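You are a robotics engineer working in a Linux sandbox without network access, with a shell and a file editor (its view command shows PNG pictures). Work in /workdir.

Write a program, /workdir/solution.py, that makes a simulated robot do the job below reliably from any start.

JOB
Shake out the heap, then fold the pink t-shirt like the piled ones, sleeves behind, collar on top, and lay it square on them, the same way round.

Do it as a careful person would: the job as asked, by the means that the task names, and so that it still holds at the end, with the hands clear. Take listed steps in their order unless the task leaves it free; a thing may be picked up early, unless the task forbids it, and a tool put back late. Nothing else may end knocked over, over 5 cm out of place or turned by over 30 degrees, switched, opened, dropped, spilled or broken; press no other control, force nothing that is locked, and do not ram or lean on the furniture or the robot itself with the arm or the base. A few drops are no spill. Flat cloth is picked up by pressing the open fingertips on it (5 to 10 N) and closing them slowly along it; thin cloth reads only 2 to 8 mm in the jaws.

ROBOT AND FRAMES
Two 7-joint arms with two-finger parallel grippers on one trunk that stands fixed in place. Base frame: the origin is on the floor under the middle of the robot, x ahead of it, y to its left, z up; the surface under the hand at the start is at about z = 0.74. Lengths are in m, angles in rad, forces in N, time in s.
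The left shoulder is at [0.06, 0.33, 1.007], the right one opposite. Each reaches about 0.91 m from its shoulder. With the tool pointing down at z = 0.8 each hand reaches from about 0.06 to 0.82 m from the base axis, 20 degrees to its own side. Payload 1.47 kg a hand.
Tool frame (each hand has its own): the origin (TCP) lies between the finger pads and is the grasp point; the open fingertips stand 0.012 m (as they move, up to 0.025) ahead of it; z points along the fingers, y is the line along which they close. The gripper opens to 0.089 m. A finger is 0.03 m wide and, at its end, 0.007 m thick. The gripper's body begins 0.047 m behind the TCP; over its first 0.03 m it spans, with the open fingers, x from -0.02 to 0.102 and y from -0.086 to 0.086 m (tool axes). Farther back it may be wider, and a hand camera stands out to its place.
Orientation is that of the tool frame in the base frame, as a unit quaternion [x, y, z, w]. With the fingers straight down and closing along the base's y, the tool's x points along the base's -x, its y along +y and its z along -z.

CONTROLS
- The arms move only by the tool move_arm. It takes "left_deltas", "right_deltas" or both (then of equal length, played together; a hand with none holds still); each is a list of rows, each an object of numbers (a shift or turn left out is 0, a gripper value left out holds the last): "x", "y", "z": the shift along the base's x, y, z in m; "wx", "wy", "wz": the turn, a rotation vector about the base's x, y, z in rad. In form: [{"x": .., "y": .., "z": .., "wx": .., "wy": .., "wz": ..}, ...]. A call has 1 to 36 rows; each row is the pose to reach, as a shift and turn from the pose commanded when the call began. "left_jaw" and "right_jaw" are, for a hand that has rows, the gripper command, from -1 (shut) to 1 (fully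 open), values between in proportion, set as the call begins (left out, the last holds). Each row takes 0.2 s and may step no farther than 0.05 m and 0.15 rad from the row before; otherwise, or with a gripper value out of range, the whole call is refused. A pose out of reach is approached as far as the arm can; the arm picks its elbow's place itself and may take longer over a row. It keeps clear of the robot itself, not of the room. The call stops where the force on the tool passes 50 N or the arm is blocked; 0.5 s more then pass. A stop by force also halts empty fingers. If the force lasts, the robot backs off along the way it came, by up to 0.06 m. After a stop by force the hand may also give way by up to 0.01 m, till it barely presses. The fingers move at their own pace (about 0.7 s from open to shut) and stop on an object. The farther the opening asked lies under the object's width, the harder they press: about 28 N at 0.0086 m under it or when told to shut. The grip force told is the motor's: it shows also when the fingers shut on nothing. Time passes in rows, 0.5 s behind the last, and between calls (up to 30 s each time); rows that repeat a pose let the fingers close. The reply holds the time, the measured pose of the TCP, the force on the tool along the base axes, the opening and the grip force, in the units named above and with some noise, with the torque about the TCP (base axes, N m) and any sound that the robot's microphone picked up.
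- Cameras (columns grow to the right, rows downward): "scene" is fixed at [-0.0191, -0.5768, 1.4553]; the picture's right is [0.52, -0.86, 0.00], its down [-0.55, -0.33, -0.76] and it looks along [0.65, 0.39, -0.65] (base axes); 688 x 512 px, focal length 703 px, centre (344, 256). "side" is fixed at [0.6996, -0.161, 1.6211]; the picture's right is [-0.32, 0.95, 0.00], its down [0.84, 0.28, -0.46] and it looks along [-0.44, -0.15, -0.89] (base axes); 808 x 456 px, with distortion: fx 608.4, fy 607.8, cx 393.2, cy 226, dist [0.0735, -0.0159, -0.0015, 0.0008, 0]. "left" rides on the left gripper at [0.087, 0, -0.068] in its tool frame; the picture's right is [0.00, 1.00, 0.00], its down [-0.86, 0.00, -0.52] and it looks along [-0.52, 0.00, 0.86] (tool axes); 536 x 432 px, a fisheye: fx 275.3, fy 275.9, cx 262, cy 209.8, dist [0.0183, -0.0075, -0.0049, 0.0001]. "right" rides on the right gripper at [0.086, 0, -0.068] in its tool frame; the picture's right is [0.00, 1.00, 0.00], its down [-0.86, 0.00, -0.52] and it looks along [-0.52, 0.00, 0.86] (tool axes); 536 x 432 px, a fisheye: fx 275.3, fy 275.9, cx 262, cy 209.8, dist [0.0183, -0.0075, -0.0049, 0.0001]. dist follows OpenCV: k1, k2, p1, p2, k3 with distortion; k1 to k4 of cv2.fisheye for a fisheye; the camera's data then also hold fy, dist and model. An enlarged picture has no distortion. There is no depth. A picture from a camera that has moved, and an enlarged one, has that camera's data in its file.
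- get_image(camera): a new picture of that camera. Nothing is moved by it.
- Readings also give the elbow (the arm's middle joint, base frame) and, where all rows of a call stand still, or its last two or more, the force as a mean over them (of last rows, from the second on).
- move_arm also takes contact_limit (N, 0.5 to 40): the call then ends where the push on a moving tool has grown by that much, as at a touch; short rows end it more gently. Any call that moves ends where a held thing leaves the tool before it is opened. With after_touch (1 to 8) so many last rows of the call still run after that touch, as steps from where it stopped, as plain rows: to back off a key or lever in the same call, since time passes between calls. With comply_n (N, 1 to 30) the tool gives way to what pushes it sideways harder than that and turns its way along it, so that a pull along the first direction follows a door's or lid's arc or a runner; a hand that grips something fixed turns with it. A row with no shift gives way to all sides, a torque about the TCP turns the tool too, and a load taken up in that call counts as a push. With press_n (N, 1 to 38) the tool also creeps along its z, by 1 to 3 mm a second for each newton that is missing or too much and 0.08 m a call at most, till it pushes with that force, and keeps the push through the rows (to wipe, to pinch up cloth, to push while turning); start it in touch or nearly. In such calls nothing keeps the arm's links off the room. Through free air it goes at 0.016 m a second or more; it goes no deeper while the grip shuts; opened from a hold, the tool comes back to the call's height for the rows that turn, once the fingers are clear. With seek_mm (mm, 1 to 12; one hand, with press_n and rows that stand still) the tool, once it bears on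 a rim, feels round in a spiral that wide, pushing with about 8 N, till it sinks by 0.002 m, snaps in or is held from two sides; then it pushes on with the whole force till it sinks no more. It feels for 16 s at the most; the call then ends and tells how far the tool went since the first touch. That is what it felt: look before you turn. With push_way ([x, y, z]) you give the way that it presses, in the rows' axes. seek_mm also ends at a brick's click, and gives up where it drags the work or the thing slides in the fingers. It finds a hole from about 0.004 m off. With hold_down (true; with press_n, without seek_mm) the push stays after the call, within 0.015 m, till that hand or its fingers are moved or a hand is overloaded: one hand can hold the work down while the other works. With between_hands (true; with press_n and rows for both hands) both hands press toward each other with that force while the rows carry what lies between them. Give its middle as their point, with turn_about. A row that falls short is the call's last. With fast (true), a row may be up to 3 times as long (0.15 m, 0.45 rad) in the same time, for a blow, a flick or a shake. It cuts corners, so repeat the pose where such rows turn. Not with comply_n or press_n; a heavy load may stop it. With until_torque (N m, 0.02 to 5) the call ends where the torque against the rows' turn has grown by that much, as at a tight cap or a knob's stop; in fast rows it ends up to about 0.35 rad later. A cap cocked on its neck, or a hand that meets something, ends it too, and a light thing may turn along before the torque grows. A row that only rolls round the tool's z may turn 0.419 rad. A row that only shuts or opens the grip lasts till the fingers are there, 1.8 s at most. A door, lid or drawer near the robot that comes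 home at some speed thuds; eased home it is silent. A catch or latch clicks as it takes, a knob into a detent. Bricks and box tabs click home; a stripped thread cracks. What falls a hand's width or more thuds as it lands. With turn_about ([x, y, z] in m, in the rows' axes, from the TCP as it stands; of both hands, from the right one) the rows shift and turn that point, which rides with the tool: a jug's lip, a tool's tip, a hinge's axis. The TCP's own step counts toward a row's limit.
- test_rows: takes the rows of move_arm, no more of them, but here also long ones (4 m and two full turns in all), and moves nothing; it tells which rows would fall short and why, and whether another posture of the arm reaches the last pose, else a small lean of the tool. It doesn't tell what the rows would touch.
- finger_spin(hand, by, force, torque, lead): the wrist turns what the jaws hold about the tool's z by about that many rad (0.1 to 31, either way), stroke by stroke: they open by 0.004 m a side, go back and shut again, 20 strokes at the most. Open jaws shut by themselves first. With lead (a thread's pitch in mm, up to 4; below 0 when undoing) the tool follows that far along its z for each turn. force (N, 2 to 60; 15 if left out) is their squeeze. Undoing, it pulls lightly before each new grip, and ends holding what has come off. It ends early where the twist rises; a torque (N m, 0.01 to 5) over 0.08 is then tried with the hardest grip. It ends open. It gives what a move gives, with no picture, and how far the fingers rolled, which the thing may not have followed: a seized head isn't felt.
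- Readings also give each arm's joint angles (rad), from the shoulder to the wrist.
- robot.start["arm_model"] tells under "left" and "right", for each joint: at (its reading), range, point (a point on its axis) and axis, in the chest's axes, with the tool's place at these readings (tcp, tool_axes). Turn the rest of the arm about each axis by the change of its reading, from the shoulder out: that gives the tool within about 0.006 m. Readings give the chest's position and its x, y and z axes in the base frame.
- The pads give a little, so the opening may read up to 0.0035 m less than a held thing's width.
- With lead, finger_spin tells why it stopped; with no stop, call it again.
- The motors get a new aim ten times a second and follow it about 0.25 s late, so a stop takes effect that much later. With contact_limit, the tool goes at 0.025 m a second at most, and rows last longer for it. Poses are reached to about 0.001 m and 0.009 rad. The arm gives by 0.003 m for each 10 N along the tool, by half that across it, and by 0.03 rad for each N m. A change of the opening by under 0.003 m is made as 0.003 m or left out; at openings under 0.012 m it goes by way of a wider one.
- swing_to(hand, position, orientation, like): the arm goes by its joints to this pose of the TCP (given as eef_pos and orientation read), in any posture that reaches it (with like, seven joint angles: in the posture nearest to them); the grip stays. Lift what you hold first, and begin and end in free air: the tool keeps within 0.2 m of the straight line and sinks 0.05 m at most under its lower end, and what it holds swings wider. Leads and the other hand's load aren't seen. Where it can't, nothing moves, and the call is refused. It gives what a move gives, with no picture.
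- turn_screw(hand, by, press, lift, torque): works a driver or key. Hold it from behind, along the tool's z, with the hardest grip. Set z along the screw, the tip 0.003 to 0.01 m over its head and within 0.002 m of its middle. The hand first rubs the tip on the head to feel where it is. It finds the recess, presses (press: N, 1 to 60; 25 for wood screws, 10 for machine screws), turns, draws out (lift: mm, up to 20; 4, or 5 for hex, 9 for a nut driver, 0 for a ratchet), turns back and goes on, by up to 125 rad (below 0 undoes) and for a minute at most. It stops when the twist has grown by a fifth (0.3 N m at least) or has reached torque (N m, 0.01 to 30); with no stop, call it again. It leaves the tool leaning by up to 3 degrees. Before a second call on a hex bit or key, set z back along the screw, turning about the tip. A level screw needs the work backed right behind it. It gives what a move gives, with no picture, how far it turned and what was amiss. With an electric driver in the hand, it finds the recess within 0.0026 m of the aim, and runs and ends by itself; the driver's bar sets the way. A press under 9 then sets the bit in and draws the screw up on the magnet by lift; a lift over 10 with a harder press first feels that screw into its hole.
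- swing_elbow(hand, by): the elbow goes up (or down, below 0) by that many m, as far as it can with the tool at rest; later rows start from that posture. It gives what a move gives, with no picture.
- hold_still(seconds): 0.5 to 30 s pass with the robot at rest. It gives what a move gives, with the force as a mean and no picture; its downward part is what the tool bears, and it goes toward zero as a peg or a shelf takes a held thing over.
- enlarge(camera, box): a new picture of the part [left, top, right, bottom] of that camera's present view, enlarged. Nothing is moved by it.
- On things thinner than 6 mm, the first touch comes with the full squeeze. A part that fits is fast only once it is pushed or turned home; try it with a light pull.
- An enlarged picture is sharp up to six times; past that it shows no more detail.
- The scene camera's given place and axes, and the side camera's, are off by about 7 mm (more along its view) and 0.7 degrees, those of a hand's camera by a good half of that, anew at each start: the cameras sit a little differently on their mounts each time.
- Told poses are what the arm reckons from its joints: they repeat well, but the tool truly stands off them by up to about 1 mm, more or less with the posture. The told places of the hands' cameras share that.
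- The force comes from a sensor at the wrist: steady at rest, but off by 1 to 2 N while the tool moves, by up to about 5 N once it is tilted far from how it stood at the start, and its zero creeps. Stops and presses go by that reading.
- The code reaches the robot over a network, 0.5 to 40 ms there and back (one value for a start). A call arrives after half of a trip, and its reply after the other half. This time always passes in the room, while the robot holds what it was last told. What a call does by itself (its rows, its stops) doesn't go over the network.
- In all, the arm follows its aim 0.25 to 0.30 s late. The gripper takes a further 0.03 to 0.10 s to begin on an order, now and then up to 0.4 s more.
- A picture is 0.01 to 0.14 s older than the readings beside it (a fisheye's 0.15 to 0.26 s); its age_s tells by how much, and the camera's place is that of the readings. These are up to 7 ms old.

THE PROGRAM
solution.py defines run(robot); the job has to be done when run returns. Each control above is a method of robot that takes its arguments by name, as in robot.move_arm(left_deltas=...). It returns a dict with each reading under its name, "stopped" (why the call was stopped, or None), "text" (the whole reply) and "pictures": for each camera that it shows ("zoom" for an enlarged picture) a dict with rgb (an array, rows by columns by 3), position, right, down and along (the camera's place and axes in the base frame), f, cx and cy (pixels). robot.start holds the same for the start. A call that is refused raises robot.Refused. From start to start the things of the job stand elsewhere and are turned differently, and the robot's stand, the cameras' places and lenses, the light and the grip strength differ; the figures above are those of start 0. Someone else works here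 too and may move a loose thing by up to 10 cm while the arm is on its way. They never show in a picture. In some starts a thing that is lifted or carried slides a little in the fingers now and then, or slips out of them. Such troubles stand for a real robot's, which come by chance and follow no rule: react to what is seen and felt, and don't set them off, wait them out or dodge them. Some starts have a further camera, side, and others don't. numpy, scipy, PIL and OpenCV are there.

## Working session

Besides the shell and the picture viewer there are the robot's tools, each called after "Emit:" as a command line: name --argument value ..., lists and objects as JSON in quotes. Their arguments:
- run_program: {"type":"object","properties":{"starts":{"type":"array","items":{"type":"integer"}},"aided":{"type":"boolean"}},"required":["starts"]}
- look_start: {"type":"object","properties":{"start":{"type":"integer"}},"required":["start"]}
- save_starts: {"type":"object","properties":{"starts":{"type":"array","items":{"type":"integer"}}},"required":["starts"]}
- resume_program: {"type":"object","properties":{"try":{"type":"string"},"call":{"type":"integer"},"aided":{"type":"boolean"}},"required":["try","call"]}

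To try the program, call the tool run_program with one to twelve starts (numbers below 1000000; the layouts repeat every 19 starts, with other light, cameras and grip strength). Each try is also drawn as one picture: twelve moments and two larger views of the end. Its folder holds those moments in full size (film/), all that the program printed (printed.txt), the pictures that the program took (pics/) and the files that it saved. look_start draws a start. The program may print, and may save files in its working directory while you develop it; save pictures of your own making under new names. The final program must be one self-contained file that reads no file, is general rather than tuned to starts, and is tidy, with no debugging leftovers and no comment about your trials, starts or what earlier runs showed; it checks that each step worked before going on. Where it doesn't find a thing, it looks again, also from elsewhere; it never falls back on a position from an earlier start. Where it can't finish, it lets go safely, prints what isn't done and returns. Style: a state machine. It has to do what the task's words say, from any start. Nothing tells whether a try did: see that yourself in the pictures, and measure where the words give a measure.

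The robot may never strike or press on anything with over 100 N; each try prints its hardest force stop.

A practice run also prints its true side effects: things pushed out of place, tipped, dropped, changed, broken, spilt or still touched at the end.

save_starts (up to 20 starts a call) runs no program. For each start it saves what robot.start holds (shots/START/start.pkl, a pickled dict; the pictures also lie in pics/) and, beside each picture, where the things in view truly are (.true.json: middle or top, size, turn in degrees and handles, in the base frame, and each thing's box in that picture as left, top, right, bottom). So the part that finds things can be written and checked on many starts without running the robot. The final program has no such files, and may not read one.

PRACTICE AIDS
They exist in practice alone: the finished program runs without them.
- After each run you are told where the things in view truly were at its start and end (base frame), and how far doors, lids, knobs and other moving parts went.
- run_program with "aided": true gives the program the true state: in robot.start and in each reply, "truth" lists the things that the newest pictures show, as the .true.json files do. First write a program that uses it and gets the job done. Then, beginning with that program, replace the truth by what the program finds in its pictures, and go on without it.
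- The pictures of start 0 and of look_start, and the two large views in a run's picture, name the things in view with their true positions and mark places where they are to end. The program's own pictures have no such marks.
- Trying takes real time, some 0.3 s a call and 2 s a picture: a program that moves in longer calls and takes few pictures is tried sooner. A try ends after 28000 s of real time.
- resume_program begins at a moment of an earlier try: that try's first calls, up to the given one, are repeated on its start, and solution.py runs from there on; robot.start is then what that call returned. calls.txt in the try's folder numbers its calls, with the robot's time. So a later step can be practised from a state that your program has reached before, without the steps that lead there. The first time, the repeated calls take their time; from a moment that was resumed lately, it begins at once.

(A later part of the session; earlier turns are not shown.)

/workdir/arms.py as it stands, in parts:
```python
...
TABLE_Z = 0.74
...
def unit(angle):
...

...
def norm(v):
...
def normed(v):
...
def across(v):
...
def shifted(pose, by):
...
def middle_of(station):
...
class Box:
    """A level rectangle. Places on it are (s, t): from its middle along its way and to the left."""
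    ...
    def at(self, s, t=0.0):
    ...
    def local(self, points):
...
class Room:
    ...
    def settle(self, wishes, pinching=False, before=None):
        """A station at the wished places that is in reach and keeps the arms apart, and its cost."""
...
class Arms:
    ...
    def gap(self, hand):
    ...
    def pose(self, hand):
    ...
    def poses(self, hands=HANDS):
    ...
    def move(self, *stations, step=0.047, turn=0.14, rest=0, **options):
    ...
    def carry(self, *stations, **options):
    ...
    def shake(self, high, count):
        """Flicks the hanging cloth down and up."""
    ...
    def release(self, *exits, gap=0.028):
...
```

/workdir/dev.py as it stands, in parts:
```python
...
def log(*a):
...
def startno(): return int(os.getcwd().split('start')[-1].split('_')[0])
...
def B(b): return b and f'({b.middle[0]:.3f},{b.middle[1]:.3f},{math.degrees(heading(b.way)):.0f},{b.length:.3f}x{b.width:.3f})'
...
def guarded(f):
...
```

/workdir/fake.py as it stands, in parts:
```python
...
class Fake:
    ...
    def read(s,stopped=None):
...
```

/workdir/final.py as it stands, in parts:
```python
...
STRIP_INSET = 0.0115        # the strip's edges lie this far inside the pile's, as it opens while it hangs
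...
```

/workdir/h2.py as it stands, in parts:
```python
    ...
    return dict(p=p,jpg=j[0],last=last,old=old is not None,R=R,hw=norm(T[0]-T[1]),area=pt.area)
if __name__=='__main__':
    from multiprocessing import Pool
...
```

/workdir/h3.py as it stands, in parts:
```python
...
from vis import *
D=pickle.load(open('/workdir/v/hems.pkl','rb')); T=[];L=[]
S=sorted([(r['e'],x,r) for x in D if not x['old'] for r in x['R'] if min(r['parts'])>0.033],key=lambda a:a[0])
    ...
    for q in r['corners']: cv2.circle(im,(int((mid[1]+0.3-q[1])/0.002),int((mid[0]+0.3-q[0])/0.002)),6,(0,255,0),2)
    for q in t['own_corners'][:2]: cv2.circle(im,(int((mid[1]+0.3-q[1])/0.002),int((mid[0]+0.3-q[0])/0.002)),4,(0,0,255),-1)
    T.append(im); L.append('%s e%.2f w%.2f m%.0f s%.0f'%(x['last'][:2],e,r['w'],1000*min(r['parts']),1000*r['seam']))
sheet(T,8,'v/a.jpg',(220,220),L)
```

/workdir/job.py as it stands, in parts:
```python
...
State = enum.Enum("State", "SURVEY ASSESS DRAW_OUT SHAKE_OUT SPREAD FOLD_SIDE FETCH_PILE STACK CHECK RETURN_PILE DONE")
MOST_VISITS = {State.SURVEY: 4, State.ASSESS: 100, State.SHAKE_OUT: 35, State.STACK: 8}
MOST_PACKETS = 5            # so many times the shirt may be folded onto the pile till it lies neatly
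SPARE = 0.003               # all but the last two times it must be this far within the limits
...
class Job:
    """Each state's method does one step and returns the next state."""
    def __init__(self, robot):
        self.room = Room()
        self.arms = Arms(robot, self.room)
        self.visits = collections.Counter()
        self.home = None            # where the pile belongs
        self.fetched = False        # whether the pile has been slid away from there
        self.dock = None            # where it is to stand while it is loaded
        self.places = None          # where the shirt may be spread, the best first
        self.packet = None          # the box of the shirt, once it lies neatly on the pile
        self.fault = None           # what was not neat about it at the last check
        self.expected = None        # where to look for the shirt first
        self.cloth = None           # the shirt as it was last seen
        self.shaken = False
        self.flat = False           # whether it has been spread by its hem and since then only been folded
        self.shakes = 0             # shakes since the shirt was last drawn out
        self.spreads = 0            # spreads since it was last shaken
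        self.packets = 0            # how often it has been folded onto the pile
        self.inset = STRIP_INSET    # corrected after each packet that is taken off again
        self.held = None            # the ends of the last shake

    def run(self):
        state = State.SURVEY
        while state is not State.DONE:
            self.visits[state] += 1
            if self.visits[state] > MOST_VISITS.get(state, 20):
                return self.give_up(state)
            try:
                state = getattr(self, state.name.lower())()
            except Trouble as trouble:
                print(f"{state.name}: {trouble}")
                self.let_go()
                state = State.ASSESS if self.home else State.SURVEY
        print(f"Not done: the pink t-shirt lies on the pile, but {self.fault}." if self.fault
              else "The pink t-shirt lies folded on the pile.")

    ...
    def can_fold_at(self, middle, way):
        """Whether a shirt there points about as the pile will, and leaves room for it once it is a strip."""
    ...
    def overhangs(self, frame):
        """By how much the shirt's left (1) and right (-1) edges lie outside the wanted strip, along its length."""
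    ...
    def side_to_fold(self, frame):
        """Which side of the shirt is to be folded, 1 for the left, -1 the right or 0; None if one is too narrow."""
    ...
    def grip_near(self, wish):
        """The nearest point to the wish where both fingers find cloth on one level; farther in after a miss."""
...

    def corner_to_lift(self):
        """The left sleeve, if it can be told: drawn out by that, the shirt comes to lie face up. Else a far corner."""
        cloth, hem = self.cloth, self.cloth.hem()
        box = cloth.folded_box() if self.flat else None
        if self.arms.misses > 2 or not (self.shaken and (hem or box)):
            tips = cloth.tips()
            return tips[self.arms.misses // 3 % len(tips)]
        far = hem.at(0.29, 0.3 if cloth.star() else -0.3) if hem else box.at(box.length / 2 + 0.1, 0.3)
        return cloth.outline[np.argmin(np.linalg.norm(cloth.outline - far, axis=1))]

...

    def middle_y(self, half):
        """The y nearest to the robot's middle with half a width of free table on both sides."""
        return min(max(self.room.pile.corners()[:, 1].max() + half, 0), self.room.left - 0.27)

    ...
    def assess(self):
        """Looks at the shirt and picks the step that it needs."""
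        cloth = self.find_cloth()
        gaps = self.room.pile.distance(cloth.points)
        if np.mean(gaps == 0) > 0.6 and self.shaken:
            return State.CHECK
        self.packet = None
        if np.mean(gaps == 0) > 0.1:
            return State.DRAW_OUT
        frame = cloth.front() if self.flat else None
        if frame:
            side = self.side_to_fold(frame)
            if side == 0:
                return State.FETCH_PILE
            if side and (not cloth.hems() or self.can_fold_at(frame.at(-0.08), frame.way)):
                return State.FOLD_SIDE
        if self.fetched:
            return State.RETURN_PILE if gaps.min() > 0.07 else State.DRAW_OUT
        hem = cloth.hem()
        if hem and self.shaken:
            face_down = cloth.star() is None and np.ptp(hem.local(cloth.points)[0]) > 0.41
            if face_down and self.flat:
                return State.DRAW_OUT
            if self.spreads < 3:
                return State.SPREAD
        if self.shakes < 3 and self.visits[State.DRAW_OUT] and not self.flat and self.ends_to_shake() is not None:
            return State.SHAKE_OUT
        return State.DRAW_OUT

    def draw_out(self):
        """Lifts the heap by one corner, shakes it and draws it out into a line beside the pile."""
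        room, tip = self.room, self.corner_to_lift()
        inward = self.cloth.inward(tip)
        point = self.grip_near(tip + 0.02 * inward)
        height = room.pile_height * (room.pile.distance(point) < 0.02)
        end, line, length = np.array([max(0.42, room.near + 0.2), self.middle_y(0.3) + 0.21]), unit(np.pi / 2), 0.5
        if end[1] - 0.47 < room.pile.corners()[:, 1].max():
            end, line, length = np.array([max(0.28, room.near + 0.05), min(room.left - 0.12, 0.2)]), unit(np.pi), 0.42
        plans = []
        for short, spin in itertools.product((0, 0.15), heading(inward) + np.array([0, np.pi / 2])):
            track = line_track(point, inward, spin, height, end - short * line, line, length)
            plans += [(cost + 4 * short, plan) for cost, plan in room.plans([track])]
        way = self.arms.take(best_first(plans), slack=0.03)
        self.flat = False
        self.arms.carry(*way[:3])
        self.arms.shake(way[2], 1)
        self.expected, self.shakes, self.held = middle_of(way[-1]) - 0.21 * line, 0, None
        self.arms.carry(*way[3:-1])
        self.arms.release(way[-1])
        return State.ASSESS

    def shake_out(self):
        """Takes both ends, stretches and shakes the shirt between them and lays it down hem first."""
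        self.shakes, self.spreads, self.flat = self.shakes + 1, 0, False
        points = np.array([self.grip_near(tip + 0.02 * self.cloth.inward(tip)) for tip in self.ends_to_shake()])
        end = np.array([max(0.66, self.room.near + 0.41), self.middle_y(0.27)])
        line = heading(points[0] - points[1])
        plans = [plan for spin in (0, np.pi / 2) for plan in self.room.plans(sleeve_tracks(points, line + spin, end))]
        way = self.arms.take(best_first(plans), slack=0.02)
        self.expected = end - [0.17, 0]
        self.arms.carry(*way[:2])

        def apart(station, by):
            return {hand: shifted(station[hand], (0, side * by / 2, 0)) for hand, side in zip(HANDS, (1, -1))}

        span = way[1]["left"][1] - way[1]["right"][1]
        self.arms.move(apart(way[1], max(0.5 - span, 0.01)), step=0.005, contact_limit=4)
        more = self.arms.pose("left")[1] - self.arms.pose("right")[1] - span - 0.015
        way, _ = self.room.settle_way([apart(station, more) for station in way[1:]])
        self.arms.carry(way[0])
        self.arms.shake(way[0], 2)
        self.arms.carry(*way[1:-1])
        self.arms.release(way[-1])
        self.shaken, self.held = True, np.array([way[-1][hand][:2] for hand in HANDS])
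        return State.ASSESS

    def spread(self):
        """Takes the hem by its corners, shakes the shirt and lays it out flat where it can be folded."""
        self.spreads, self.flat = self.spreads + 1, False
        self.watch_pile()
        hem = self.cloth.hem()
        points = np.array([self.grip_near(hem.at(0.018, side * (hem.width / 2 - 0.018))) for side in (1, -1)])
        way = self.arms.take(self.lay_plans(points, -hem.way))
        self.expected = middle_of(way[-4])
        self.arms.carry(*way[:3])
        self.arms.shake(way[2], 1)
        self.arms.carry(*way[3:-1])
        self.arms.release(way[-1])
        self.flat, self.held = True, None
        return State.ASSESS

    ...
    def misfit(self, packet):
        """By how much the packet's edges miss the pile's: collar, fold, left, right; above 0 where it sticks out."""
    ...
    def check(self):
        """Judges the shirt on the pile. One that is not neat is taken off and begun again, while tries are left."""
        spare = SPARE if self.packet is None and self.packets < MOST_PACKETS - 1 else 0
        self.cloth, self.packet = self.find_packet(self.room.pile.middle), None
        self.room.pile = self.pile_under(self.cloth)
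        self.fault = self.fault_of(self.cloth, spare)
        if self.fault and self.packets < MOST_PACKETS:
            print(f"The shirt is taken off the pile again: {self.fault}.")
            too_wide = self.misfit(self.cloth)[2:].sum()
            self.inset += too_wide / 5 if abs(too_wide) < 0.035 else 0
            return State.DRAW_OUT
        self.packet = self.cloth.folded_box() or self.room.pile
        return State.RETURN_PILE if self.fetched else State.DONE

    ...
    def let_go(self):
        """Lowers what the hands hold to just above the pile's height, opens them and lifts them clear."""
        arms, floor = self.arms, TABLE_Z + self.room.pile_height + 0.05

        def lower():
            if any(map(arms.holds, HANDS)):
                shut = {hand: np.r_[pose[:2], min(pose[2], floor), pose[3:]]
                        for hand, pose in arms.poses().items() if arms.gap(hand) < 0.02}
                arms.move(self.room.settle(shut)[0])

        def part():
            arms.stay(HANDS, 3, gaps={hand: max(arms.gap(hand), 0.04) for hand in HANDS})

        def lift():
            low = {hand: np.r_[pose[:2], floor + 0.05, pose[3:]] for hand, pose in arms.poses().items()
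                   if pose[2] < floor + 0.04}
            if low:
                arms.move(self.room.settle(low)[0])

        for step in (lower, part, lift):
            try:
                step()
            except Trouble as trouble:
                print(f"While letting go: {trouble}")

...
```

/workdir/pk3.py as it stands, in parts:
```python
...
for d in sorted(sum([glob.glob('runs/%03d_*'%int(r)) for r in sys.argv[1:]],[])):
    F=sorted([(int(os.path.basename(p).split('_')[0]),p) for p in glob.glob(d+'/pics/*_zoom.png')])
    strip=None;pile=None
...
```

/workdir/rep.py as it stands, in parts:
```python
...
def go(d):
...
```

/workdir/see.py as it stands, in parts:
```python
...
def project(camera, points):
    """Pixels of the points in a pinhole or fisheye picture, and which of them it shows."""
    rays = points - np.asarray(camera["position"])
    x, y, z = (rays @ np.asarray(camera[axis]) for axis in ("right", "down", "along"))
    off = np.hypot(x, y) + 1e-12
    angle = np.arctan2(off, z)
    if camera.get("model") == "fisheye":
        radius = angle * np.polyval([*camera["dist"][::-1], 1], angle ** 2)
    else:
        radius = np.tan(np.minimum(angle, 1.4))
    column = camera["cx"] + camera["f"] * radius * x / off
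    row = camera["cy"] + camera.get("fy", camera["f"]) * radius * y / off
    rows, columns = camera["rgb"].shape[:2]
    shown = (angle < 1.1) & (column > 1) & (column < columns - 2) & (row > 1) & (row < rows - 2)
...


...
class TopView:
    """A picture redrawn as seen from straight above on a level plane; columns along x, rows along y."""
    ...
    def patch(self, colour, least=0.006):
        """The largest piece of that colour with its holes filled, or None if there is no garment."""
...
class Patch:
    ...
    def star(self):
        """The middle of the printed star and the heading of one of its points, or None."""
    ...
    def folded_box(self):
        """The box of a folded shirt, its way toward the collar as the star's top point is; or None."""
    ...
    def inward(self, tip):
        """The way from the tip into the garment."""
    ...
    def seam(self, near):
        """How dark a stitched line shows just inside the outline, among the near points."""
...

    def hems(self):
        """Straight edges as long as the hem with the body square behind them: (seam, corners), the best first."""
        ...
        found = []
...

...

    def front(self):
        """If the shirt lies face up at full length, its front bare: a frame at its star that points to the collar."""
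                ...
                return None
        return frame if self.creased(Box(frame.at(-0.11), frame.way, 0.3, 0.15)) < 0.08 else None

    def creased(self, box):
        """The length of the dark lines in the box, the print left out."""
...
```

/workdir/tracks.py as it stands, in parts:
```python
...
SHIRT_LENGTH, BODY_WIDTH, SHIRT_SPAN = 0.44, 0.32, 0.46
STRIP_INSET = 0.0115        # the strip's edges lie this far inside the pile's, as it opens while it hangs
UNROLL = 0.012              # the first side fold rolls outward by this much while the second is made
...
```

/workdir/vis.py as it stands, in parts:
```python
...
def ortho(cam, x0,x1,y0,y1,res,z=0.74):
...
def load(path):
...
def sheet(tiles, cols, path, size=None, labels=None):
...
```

View /workdir/v/b.jpg

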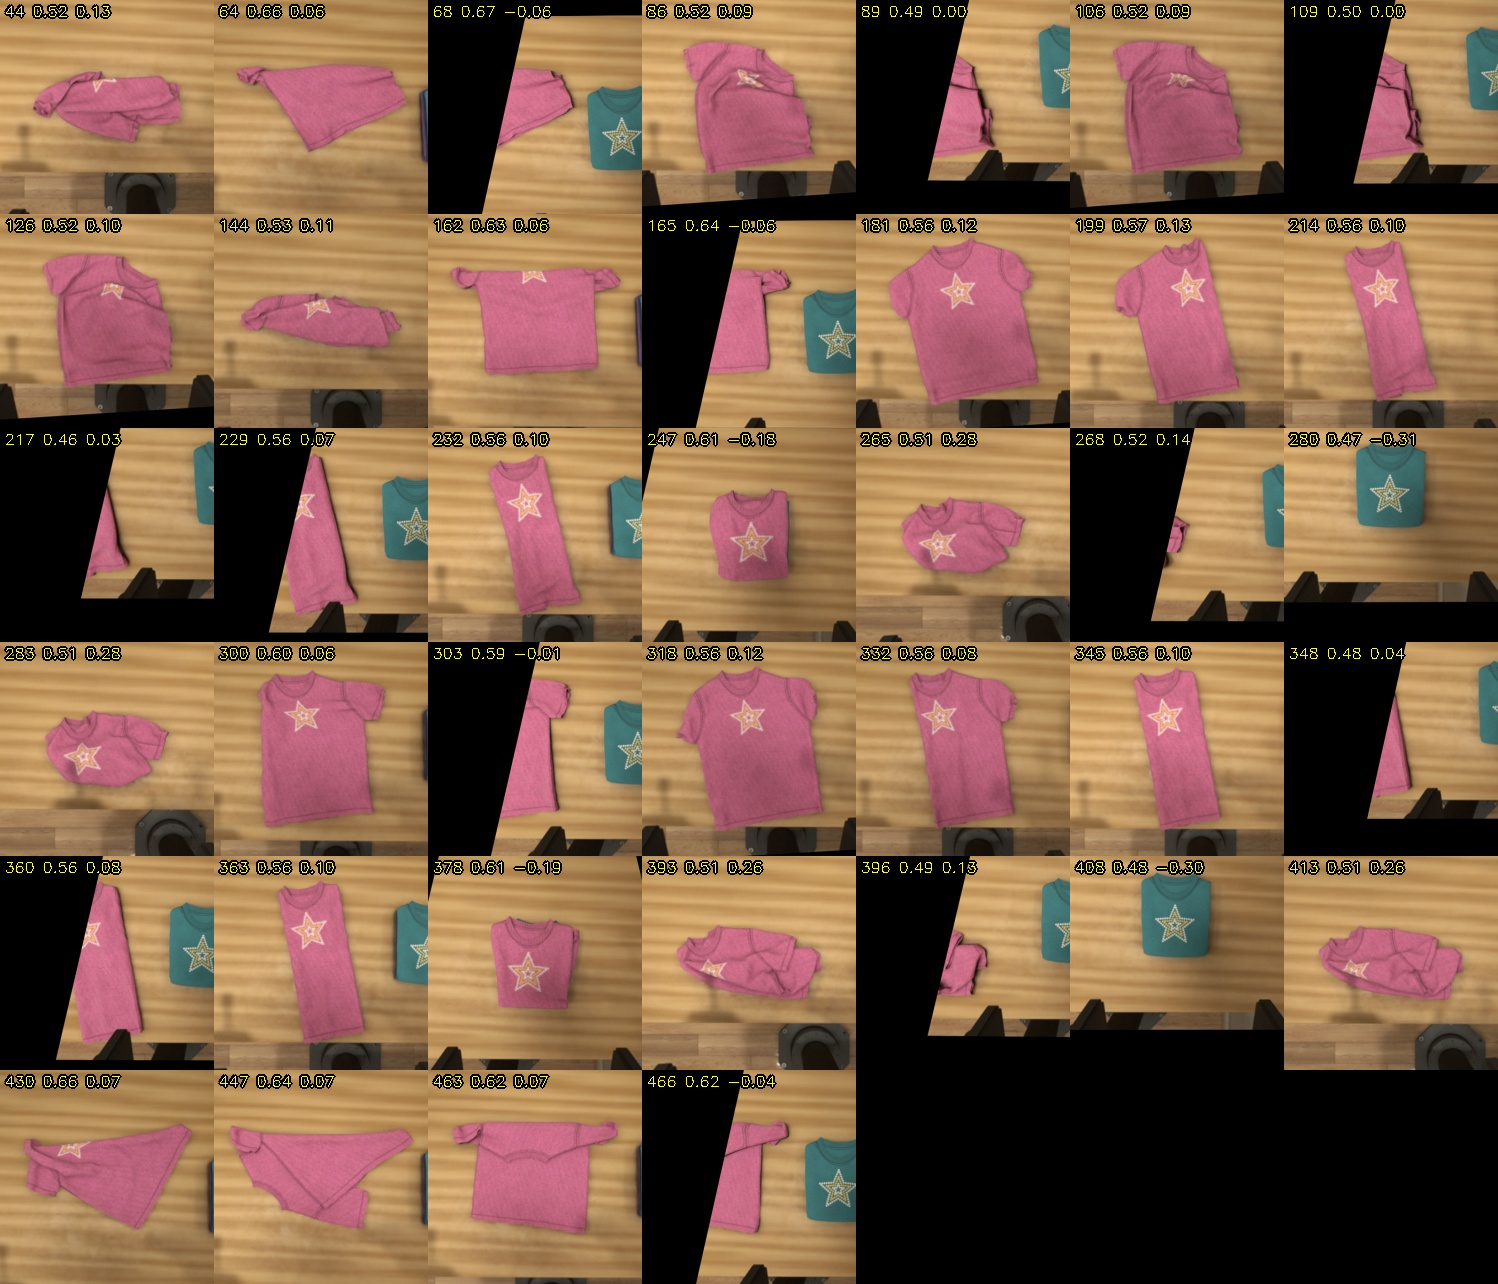

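View /workdir/v/a.jpg

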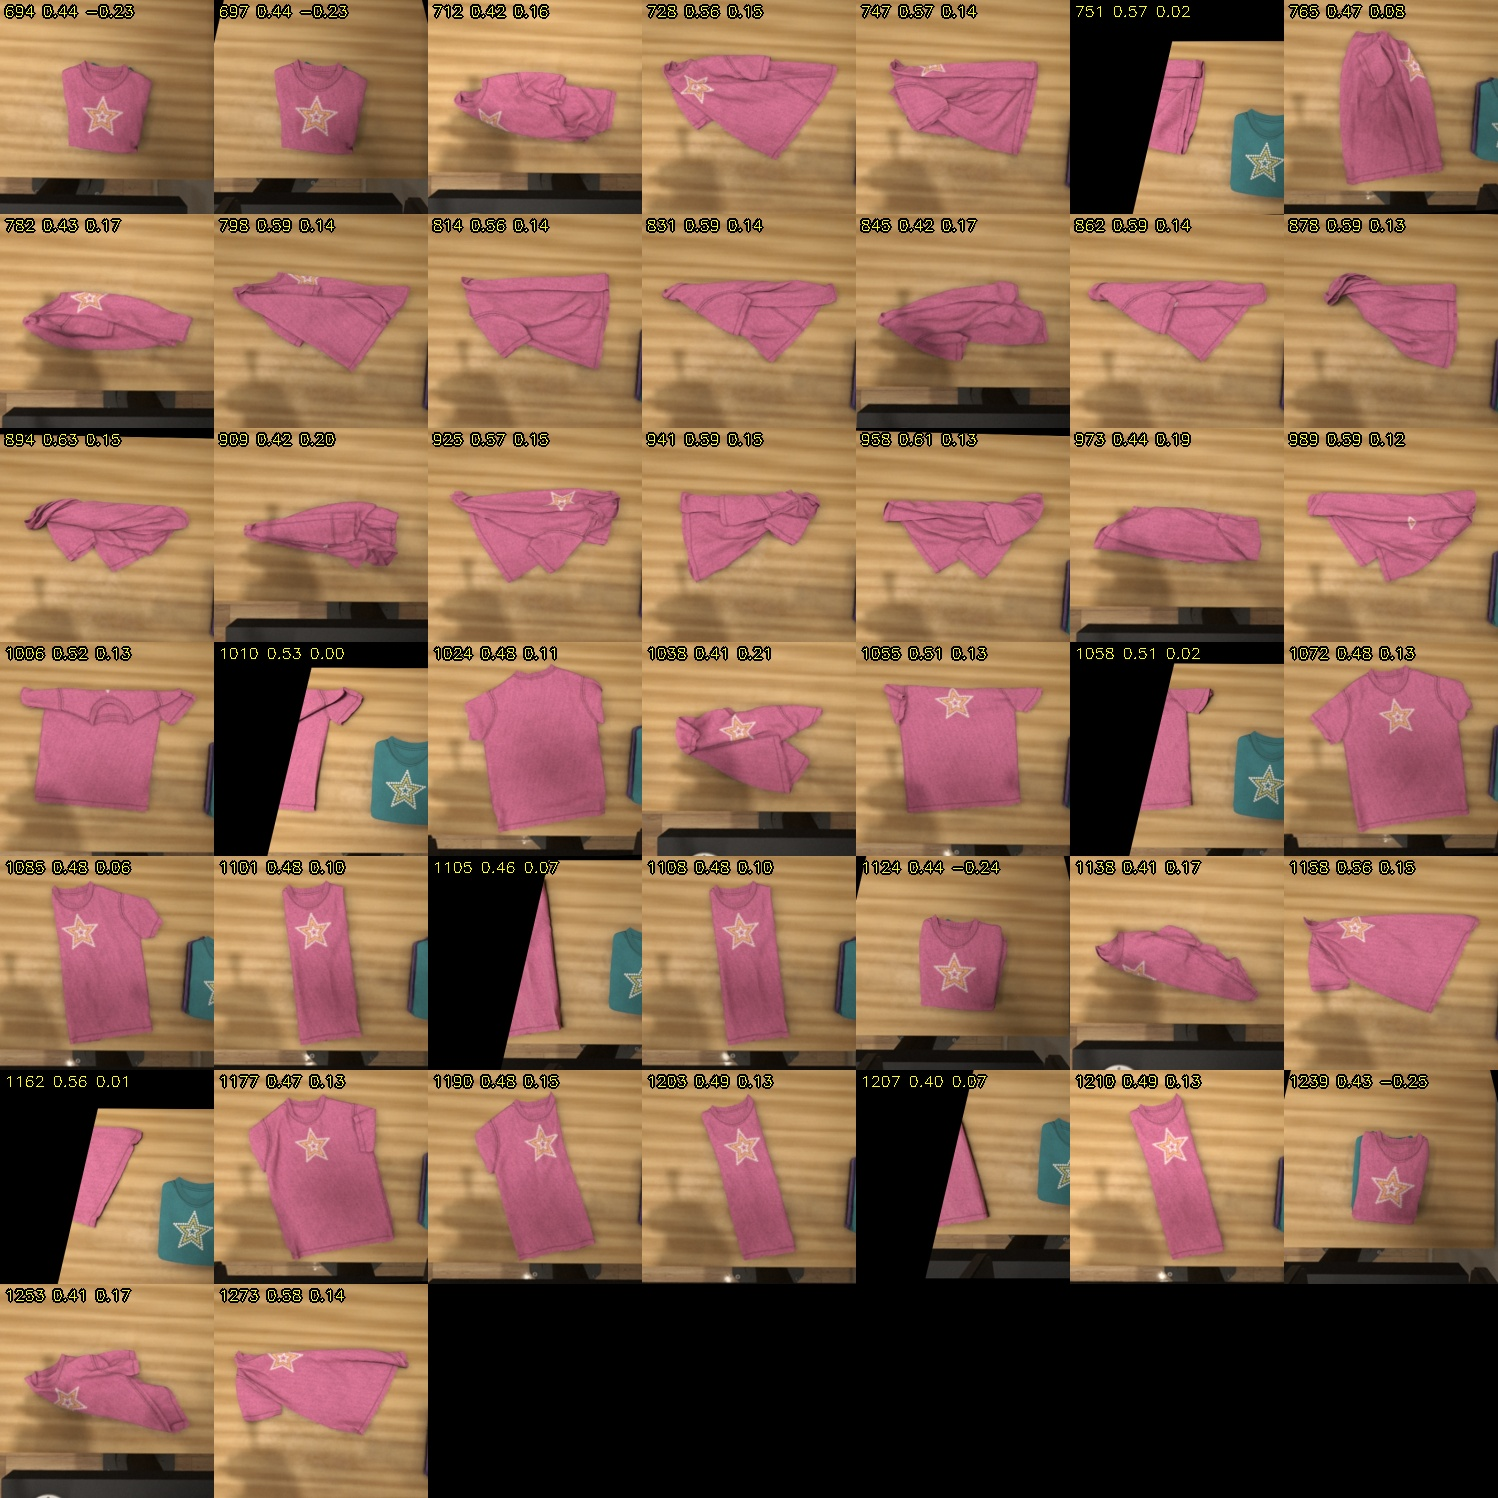

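```bash
cd /workdir; python - <<'E'
def rep(f,a,b):
    s=open(f).read(); assert s.count(a)==1,(f,a); open(f,'w').write(s.replace(a,b))
s=open('see.py').read()
i=s.index('    def hems(self):'); j=s.index('    def front(self):')
s=s[:i]+'''    def edges(self):
        """The straight edges that are about as long as the hem, as frames at their middles that point inward."""
        frames, found = [], []
        for angle in np.radians(np.arange(0, 360, 2)):
            depth, along = self.outline @ unit(angle), self.outline @ across(unit(angle))
            depth -= depth.min()
            edge = depth < 0.02
            first, last = (self.outline[np.argmin(depth + side * along + ~edge)] for side in (1, -1))
            if (0.23 < norm(last - first) < 0.335 and np.diff(np.sort(along[edge])).max() < 0.05
                    and np.ptp(along[depth < 0.035]) < norm(last - first) + 0.08):
                frames.append(Box((first + last) / 2, -across(normed(last - first)), 0, norm(last - first)))
        for frame in sorted(frames, key=lambda frame: -frame.width):
            if all(norm(frame.middle - other.middle) > 0.06 for other in found):
                found.append(frame)
        return found

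    def stitching(self, edge):
        """How well a stitched line shows all along the edge."""
        s, t = edge.local(self.points)
        return min(self.seam((s < 0.045) & (np.abs(t / edge.width - part) < 0.125)) for part in (-0.25, 0, 0.25))

    def hem(self):
        """A frame at the middle of the hem that points into the shirt, if the hem lies straight; or None."""
        return max((edge for edge in self.edges() if self.stitching(edge) > 0.04), key=self.stitching, default=None)

'''+s[j:]
open('see.py','w').write(s)
E
cat > h5.py <<'E'
import pickle,numpy as np,cv2,glob
from see import *
from vis import *
def one(x):
    c,mid,h,t=pickle.load(open(x['p'],'rb')); v=TopView(c,mid,0.36,h); pt=v.patch(v.pink); hem=pt.hem()
    T=np.array(t['own_corners'])[:,:2]
    if hem is None: return x,None,None,[round(pt.stitching(e),3) for e in pt.edges()],0
    C=np.array([hem.at(0,k*hem.width/2) for k in(1,-1)])
    return x,C,min(np.linalg.norm(C-T[:2],axis=1).max(),np.linalg.norm(C-T[1::-1],axis=1).max()),pt.stitching(hem),hem.width
if __name__=='__main__':
    from multiprocessing import Pool
    D=pickle.load(open('/workdir/v/hems.pkl','rb'))
    with Pool(2) as p: R=p.map(one,D,8)
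    print('old lost',[(x['p'],s) for x,C,e,s,w in R if x['old'] and C is None])
    print('old kept err',np.histogram([e for x,C,e,s,w in R if x['old'] and C is not None],[0,.01,.02,.03,.05,.1,9])[0], np.sort([s for x,C,e,s,w in R if x['old'] and C is not None])[:20].round(3))
    N=sorted([r for r in R if not r[0]['old'] and r[1] is not None],key=lambda r:r[2]); T=[];L=[]
    for x,C,e,s,w in N:
        c,mid,h,t=pickle.load(open(x['p'],'rb')); im=ortho(c,mid[0]-0.3,mid[0]+0.3,mid[1]-0.3,mid[1]+0.3,0.002,0.744)
        for q in C: cv2.circle(im,(int((mid[1]+0.3-q[1])/0.002),int((mid[0]+0.3-q[0])/0.002)),6,(0,255,0),2)
        T.append(im); L.append('%s e%.2f w%.2f m%.0f'%(x['last'][:2],e,w,1000*s))
    print(L); sheet(T,8,'v/a.jpg',(190,190),L)
E
python h5.py; cat > h1.py <<'E'
import sys,glob,os,numpy as np
from vis import *
from see import *
for d in sys.argv[1:]:
    F=sorted([(int(os.path.basename(p).split('_')[0]),p) for p in glob.glob(d+'/pics/*_zoom.png')])
    o=[]
    for n,p in F:
        c=load(p); al=np.array(c['along']); m=(np.array(c['position'])+al*(0.74-c['position'][2])/al[2])[:2]
        v=TopView(c,m,0.42); pt=v.patch(v.pink)
        if pt and pt.whole:
            h=pt.hem()
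            if h: o.append('%d:%.0f/%.0f'%(n,1000*pt.stitching(h),100*h.width))
    print(d,' '.join(o))
E
python h1.py runs/066_start196 runs/066_start197 & python h1.py runs/066_start206 runs/066_start205 runs/066_start194; wait
```

```text
old lost [('runs/044_start130/top_04.pkl', [np.float64(0.032)]), ('runs/064_start186/top_37.pkl', [np.float64(0.0), np.float64(0.0)])]
old kept err [85 59  6 12  2  0] [0.051 0.055 0.055 0.059 0.059 0.06  0.06  0.061 0.064 0.065 0.065 0.066
 0.066 0.067 0.068 0.068 0.069 0.07  0.07  0.071]
['sh e0.00 w0.30 m63', 'sh e0.00 w0.28 m48', 'sh e0.01 w0.26 m68', 'sh e0.01 w0.27 m54', 'sh e0.01 w0.26 m78', 'sh e0.01 w0.27 m81', 'sh e0.01 w0.24 m78', 'sh e0.02 w0.30 m56', 'sh e0.02 w0.29 m54', 'sh e0.02 w0.30 m80', 'sh e0.02 w0.29 m93', 'sh e0.03 w0.29 m62', 'sh e0.03 w0.29 m55', 'sh e0.03 w0.27 m88', 'sp e0.03 w0.23 m85', 'sh e0.04 w0.30 m64', 'dr e0.04 w0.28 m112', 'sh e0.04 w0.24 m103', 'sh e0.04 w0.25 m67', 'sp e0.04 w0.24 m67', 'sp e0.05 w0.25 m83', 'sh e0.05 w0.23 m45', 'sp e0.05 w0.24 m49', 'sh e0.07 w0.33 m61', 'sh e0.10 w0.25 m88', 'sh e0.11 w0.32 m60']
runs/066_start196 40:54/33 85:87/29 106:81/28 212:64/33 250:66/25 319:49/24 451:93/25 482:83/30 501:87/29 634:79/30 728:92/31 747:75/26 765:51/27 814:54/26 831:46/26 862:46/26 925:60/29 973:71/30 1006:91/31 1024:85/30 1055:94/31 1072:92/31 1158:71/29 1177:90/28 1273:85/24
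runs/066_start197 84:99/30 104:100/30 192:103/30 209:58/30 373:51/24 438:83/30 456:115/29 487:106/32 505:115/30
runs/066_start206 115:69/31 138:72/30 268:49/31 286:40/27 304:55/26 325:69/26 343:67/26 377:45/29 474:74/30 570:49/25 606:74/30 625:74/27 723:77/30 739:66/31 756:71/29 936:57/23 983:64/28 1000:48/29
runs/066_start205 60:54/25 117:98/31 140:94/29 189:54/31 207:43/27 288:102/30 309:100/29 423:105/30 443:106/29 475:103/31 496:94/29
runs/066_start194 64:62/30 86:77/30 106:83/31 126:81/30 162:81/31 181:82/30 300:72/30 318:90/30 393:49/31 430:95/31 463:83/31 481:69/31
```

```bash
cd /workdir; python - <<'E'
def rep(f,a,b):
    s=open(f).read(); assert s.count(a)==1,(f,a); open(f,'w').write(s.replace(a,b))
rep('see.py','0.23 < norm(last - first) < 0.335','0.23 < norm(last - first) < 0.325')
rep('see.py','''        return frame if self.creased(Box(frame.at(-0.11), frame.way, 0.3, 0.15)) < 0.08 else None
''','''        chest, body = (self.creased(Box(frame.at(0.04 - length / 2), frame.way, length, 0.15)) for length in (0.15, 0.3))
        return frame if chest < 0.08 and body < 0.16 else None
'''.replace('''        chest, body = (self.creased(Box(frame.at(0.04 - length / 2), frame.way, length, 0.15)) for length in (0.15, 0.3))
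''','''        chest, body = (self.creased(Box(frame.at(0.04 - half), frame.way, 2 * half, 0.15)) for half in (0.075, 0.15))
'''))
rep('tracks.py','STRIP_INSET = 0.0115 ','STRIP_INSET = 0.0135 ')
rep('job.py','''MOST_VISITS = {State.SURVEY: 4, State.ASSESS: 100, State.SHAKE_OUT: 35, State.STACK: 8}
''','''MOST_VISITS = {State.SURVEY: 4, State.ASSESS: 160, State.SHAKE_OUT: 60, State.STACK: 10, State.RETURN_PILE: 20}
''')
rep('job.py','MOST_VISITS.get(state, 20)','MOST_VISITS.get(state, 40)')
rep('job.py','''        self.held = None            # the ends of the last shake
''','''        self.held = None            # the ends of the last shake
        self.by_sleeve = False      # whether it has just been drawn out to the left by its left sleeve
''')
s=open('job.py').read()
i=s.index('    def corner_to_lift(self):'); j=s.index('    def middle_y(self, half):')
s=s[:i]+'''    def left_sleeve(self):
        """The shirt's left sleeve or shoulder, if that can be told: drawn out by it, the shirt comes to lie face up."""
        cloth, hem, box = self.cloth, self.cloth.hem(), self.cloth.folded_box()
        if not (self.flat and (hem or box)) or self.arms.misses > 2:
            return None
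        far = hem.at(0.29, 0.3 if box else -0.3) if hem else box.at(box.length / 2 + 0.1, 0.3)
        return cloth.outline[np.argmin(np.linalg.norm(cloth.outline - far, axis=1))]

    def was_held(self, tip):
        return self.held is not None and np.linalg.norm(self.held - tip, axis=1).min() < 0.1

    def corner_to_lift(self):
        """A far corner, if possible one that hung free in the last shake; another after several misses."""
        tips = sorted(self.cloth.tips(), key=self.was_held)
        return tips[self.arms.misses // 3 % len(tips)]

    def ends_to_shake(self):
        """Both sleeves, if they can be told; else two corners about as far apart, not the two that were held last."""
        outline = self.cloth.outline
        sleeves = outline[[np.argmax(outline[:, 1]), np.argmax(outline @ unit(-0.7))]]
        if self.by_sleeve and norm(sleeves[0] - sleeves[1]) > 0.27:
            return sleeves
        pairs = [np.array(pair) for pair in itertools.combinations(self.cloth.tips()[:5], 2)
                 if norm(pair[0] - pair[1]) > 0.33 and not all(map(self.was_held, pair))]
        return max(pairs, key=lambda pair: norm(pair[0] - pair[1]), default=None)

'''+s[j:]
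open('job.py','w').write(s)
rep('job.py','''            if side and (not cloth.hems() or self.can_fold_at(frame.at(-0.08), frame.way)):
                return State.FOLD_SIDE
''','''            begun = min(over.max() for over in self.overhangs(frame).values()) < 0.03
            if side and (begun or self.can_fold_at(frame.at(-0.08), frame.way)):
                return State.FOLD_SIDE
''')
rep('job.py','''        hem = cloth.hem()
        if hem and self.shaken:
            face_down = cloth.star() is None and np.ptp(hem.local(cloth.points)[0]) > 0.41
            if face_down and self.flat:
                return State.DRAW_OUT
            if self.spreads < 3:
                return State.SPREAD
''','''        if self.shaken and cloth.hem() and self.spreads < 3 and (frame or not self.flat):
            return State.SPREAD
''')
rep('job.py','''        room, tip = self.room, self.corner_to_lift()
        inward = self.cloth.inward(tip)
''','''        room, sleeve = self.room, self.left_sleeve()
        tip = self.corner_to_lift() if sleeve is None else sleeve
        inward = self.cloth.inward(tip)
''')
rep('job.py','''        self.flat = False
        self.arms.carry(*way[:3])
        self.arms.shake(way[2], 1)
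        self.expected, self.shakes, self.held = middle_of(way[-1]) - 0.21 * line, 0, None
        self.arms.carry(*way[3:-1])
        self.arms.release(way[-1])
''','''        self.flat, self.by_sleeve, self.held, self.shakes, self.spreads = False, False, None, 0, 0
        self.arms.carry(*way[:3])
        self.arms.shake(way[2], 1)
        self.expected = middle_of(way[-1]) - 0.21 * line
        self.arms.carry(*way[3:-1])
        self.arms.release(way[-1])
        self.by_sleeve = sleeve is not None and line[1] > 0.5
''')
rep('job.py','''        points = np.array([self.grip_near(tip + 0.02 * self.cloth.inward(tip)) for tip in self.ends_to_shake()])
''','''        points = np.array([self.grip_near(tip + 0.02 * self.cloth.inward(tip)) for tip in self.ends_to_shake()])
        self.by_sleeve = False
''')
rep('job.py','''        self.spreads, self.flat = self.spreads + 1, False
''','''        self.spreads, self.flat, self.by_sleeve = self.spreads + 1, False, False
''')
rep('job.py','''            too_wide = self.misfit(self.cloth)[2:].sum()
            self.inset += too_wide / 5 if abs(too_wide) < 0.035 else 0
''','''            if self.arms.misses == 0:
                self.inset += np.clip(self.misfit(self.cloth)[2:].sum() - 0.003, -0.02, 0.02) / 6
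''')
rep('job.py','''        arms, floor = self.arms, TABLE_Z + self.room.pile_height + 0.05

        def lower():
''','''        arms, room, floor = self.arms, self.room, TABLE_Z + self.room.pile_height + 0.05

        def draw_in():
            station = {hand: pose for hand, pose in arms.poses().items() if arms.gap(hand) < 0.02 and pose[2] > floor}
            if any(map(arms.holds, station)):
                x, y = middle_of(arms.poses(filter(arms.holds, station)))
                inward = max(room.near + 0.15 - x, 0), min(room.left - 0.2 - y, 0), 0
                arms.move(room.settle({hand: shifted(pose, inward) for hand, pose in station.items()})[0])

        def lower():
''')
rep('job.py','''                arms.move(self.room.settle(shut)[0])''','''                arms.move(room.settle(shut)[0])''')
rep('job.py','''                arms.move(self.room.settle(low)[0])''','''                arms.move(room.settle(low)[0])''')
rep('job.py','for step in (lower, part, lift):','for step in (draw_in, lower, part, lift):')
rep('job.py','''        """Lowers what the hands hold to just above the pile's height, opens them and lifts them clear."""''','''        """Lowers what the hands hold over the table, away from its edges, opens them and lifts them clear."""''')
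E
grep -n "hems()" *.py | grep -v "^h[0-9]\|^final\|^solution"; sed -n '/def assess/,/def shake_out/p' job.py; cat build.py
```

```text
dev.py:39:        log(f'LOOK {Job.k} [{Arms.n}] at {p.middle} area {p.area:.3f} hems',[(round(float(a),2),B(h)) for a,h in p.hems()],'front',B(f),f and round(float(p.creased(Box(f.at(-0.11),f.way,0.3,0.15))),2),t and {k:t[k] for k in('lies_open','top_z')})
    def assess(self):
        """Looks at the shirt and picks the step that it needs."""
        cloth = self.find_cloth()
        gaps = self.room.pile.distance(cloth.points)
        if np.mean(gaps == 0) > 0.6 and self.shaken:
            return State.CHECK
        self.packet = None
        if np.mean(gaps == 0) > 0.1:
            return State.DRAW_OUT
        frame = cloth.front() if self.flat else None
        if frame:
            side = self.side_to_fold(frame)
            if side == 0:
                return State.FETCH_PILE
            begun = min(over.max() for over in self.overhangs(frame).values()) < 0.03
            if side and (begun or self.can_fold_at(frame.at(-0.08), frame.way)):
                return State.FOLD_SIDE
        if self.fetched:
            return State.RETURN_PILE if gaps.min() > 0.07 else State.DRAW_OUT
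        if self.shaken and cloth.hem() and self.spreads < 3 and (frame or not self.flat):
            return State.SPREAD
        if self.shakes < 3 and self.visits[State.DRAW_OUT] and not self.flat and self.ends_to_shake() is not None:
            return State.SHAKE_OUT
        return State.DRAW_OUT

    def draw_out(self):
        """Lifts the heap by one corner, shakes it and draws it out into a line beside the pile."""
        room, sleeve = self.room, self.left_sleeve()
        tip = self.corner_to_lift() if sleeve is None else sleeve
        inward = self.cloth.inward(tip)
        point = self.grip_near(tip + 0.02 * inward)
        height = room.pile_height * (room.pile.distance(point) < 0.02)
        end, line, length = np.array([max(0.42, room.near + 0.2), self.middle_y(0.3) + 0.21]), unit(np.pi / 2), 0.5
        if end[1] - 0.47 < room.pile.corners()[:, 1].max():
            end, line, length = np.array([max(0.28, room.near + 0.05), min(room.left - 0.12, 0.2)]), unit(np.pi), 0.42
        plans = []
        for short, spin in itertools.product((0, 0.15), heading(inward) + np.array([0, np.pi / 2])):
            track = line_track(point, inward, spin, height, end - short * line, line, length)
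            plans += [(cost + 4 * short, plan) for cost, plan in room.plans([track])]
        way = self.arms.take(best_first(plans), slack=0.03)
        self.flat, self.by_sleeve, self.held, self.shakes, self.spreads = False, False, None, 0, 0
        self.arms.carry(*way[:3])
        self.arms.shake(way[2], 1)
        self.expected = middle_of(way[-1]) - 0.21 * line
        self.arms.carry(*way[3:-1])
        self.arms.release(way[-1])
        self.by_sleeve = sleeve is not None and line[1] > 0.5
        return State.ASSESS

    def shake_out(self):
import re
out=[]
head='''"""Shakes out a heaped pink t-shirt, folds it like the piled ones and lays it on the pile.

The shirt is drawn out, shaken between both hands and spread face up. Both sides are folded behind it, and the
strip is folded across as it is laid on the pile. A pile beyond the reach of the left hand is slid nearer for
that, and back afterwards. After each step the right hand's camera looks, and the next step is picked from that.
"""
import collections
import copy
import enum
'''
for f in ('arms','see','tracks','job'):
    s=open(f+'.py').read()
    s=re.sub(r'^(from (arms|see|tracks) import \*|import (copy|collections|enum))\n','',s,flags=re.M)
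    out.append(s.strip('\n'))
open('final.py','w').write(head+'\n\n\n'.join(out)+'\n')
import sys
if len(sys.argv)>1:
    dev=open('dev.py').read().replace('import job\nfrom job import *\n','').replace('job.print=','print=')
    drv=re.sub(r'^(import sys|sys.path.*|from dev import \*)\n','',open(sys.argv[1]).read(),flags=re.M).replace('job.','')
    open('solution.py','w').write(open('final.py').read()+'\n'+dev+'\n'+drv)
```

```bash
cd /workdir; python - <<'E'
def rep(f,a,b):
    s=open(f).read(); assert s.count(a)==1,(f,a); open(f,'w').write(s.replace(a,b))
rep('job.py','''        if frame:
            side = self.side_to_fold(frame)
            if side == 0:
                return State.FETCH_PILE
            begun = min(over.max() for over in self.overhangs(frame).values()) < 0.03
            if side and (begun or self.can_fold_at(frame.at(-0.08), frame.way)):
                return State.FOLD_SIDE
''','''        side = self.side_to_fold(frame) if frame else None
        if side == 0:
            return State.FETCH_PILE
        if side and (self.overhangs(frame)[-side].max() < 0.03 or self.can_fold_at(frame.at(-0.08), frame.way)):
            return State.FOLD_SIDE
''')
rep('job.py','''        if self.shaken and cloth.hem() and self.spreads < 3 and (frame or not self.flat):
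''','''        if self.shaken and not self.by_sleeve and self.spreads < 3 and (side or not self.flat) and cloth.hem():
''')
rep('job.py','''        self.flat, self.by_sleeve, self.held, self.shakes, self.spreads = False, False, None, 0, 0
''','''        self.flat, self.by_sleeve, self.held, self.shakes = False, False, None, 0
''')
rep('job.py','''        cloth, hem, box = self.cloth, self.cloth.hem(), self.cloth.folded_box()
        if not (self.flat and (hem or box)) or self.arms.misses > 2:
            return None
        far = hem.at(0.29, 0.3 if box else -0.3) if hem else box.at(box.length / 2 + 0.1, 0.3)
        return cloth.outline[np.argmin(np.linalg.norm(cloth.outline - far, axis=1))]
''','''        outline, hem, box = self.cloth.outline, self.cloth.hem(), self.cloth.folded_box()
        if not self.flat or not (hem or box) or self.arms.misses > 2:
            return None
        far = hem.at(0.29, 0.3 if box else -0.3) if hem else box.at(box.length / 2 + 0.1, 0.3)
        return outline[np.argmin(np.linalg.norm(outline - far, axis=1))]
''')
rep('dev.py',"hems',[(round(float(a),2),B(h)) for a,h in p.hems()],","hem',B(p.hem()),")
E
cat > drv.py <<'E'
import sys
sys.path.insert(0,'/workdir')
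from dev import *
def run(robot):
    Job.troubles=30; globals()['MOST_PACKETS']=9
    j=Job(robot); fo=j.fault_of; a=j.assess; ls=j.left_sleeve; flip=[startno()%3!=0]
    j.fault_of=lambda p,s: log('   FAULT',fo(p,s),'inset',j.inset) or 'forced'
    def right():
        j.left_sleeve=ls; far=j.cloth.hem().at(0.29,-0.3); return j.cloth.outline[np.argmin(np.linalg.norm(j.cloth.outline-far,axis=1))]
    def assess():
        r=a()
        if j.arms.readings['time']>760 and r not in(State.FOLD_SIDE,State.FETCH_PILE,State.CHECK): return State.DONE
        if r is State.FOLD_SIDE and flip[0] and j.cloth.hem():
            flip[0]=False; j.left_sleeve=right; log('!! FLIP'); return State.DRAW_OUT
        return r
    j.assess=assess
    ch=j.check
    def check():
        r=ch(); j.inset=STRIP_INSET
        return State.DONE if j.arms.readings['time']>680 else r
    j.check=check
    guarded(j.run)
E
python build.py drv.py; python -c "import solution"; awk 'length>120' final.py; cat > q.py <<'E'
# quick offline smoke test of the new code paths on recorded pictures
import rep,sys
rep.go('runs/066_start204'); rep.go('runs/066_start194')
E
timeout 200 python q.py
```

```text
runs/066_start204 21draw 42shak 64shak 84spre 105fold 120fold 135fetc CHECK158 mis [-2 -4 -4  4] inset 0.0135 star t -2 fill 0.90done <The pink t-shirt lies folded on the pile.>
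runs/066_start194 26draw 44shak 64spre 86draw 106shak 126spre 181fold 199fold 214fetc <The shirt is taken off the pile again: a part of it sticks out.> CHECK247 mis [ -1  -2  17 -10] inset 0.0141 star t -2 fill 0.87draw 265retu 283shak 300spre 318fold 332fold 345fetc <The shirt is taken off the pile again: it does not fit the pile's edge> CHECK378 mis [-6  2 19 13] inset 0.0175 star t 14 fill 0.84draw 393retu 413shak 430spre 481fold 495fold 508fetc CHECK541 mis [-1 -1 -7  3] inset 0.0175 star t 5 fill 0.88retu CHECK555 mis [ 1 -2 -7  4] inset 0.0175 star t 4 fill 0.88done <The pink t-shirt lies folded on the pile.>
```

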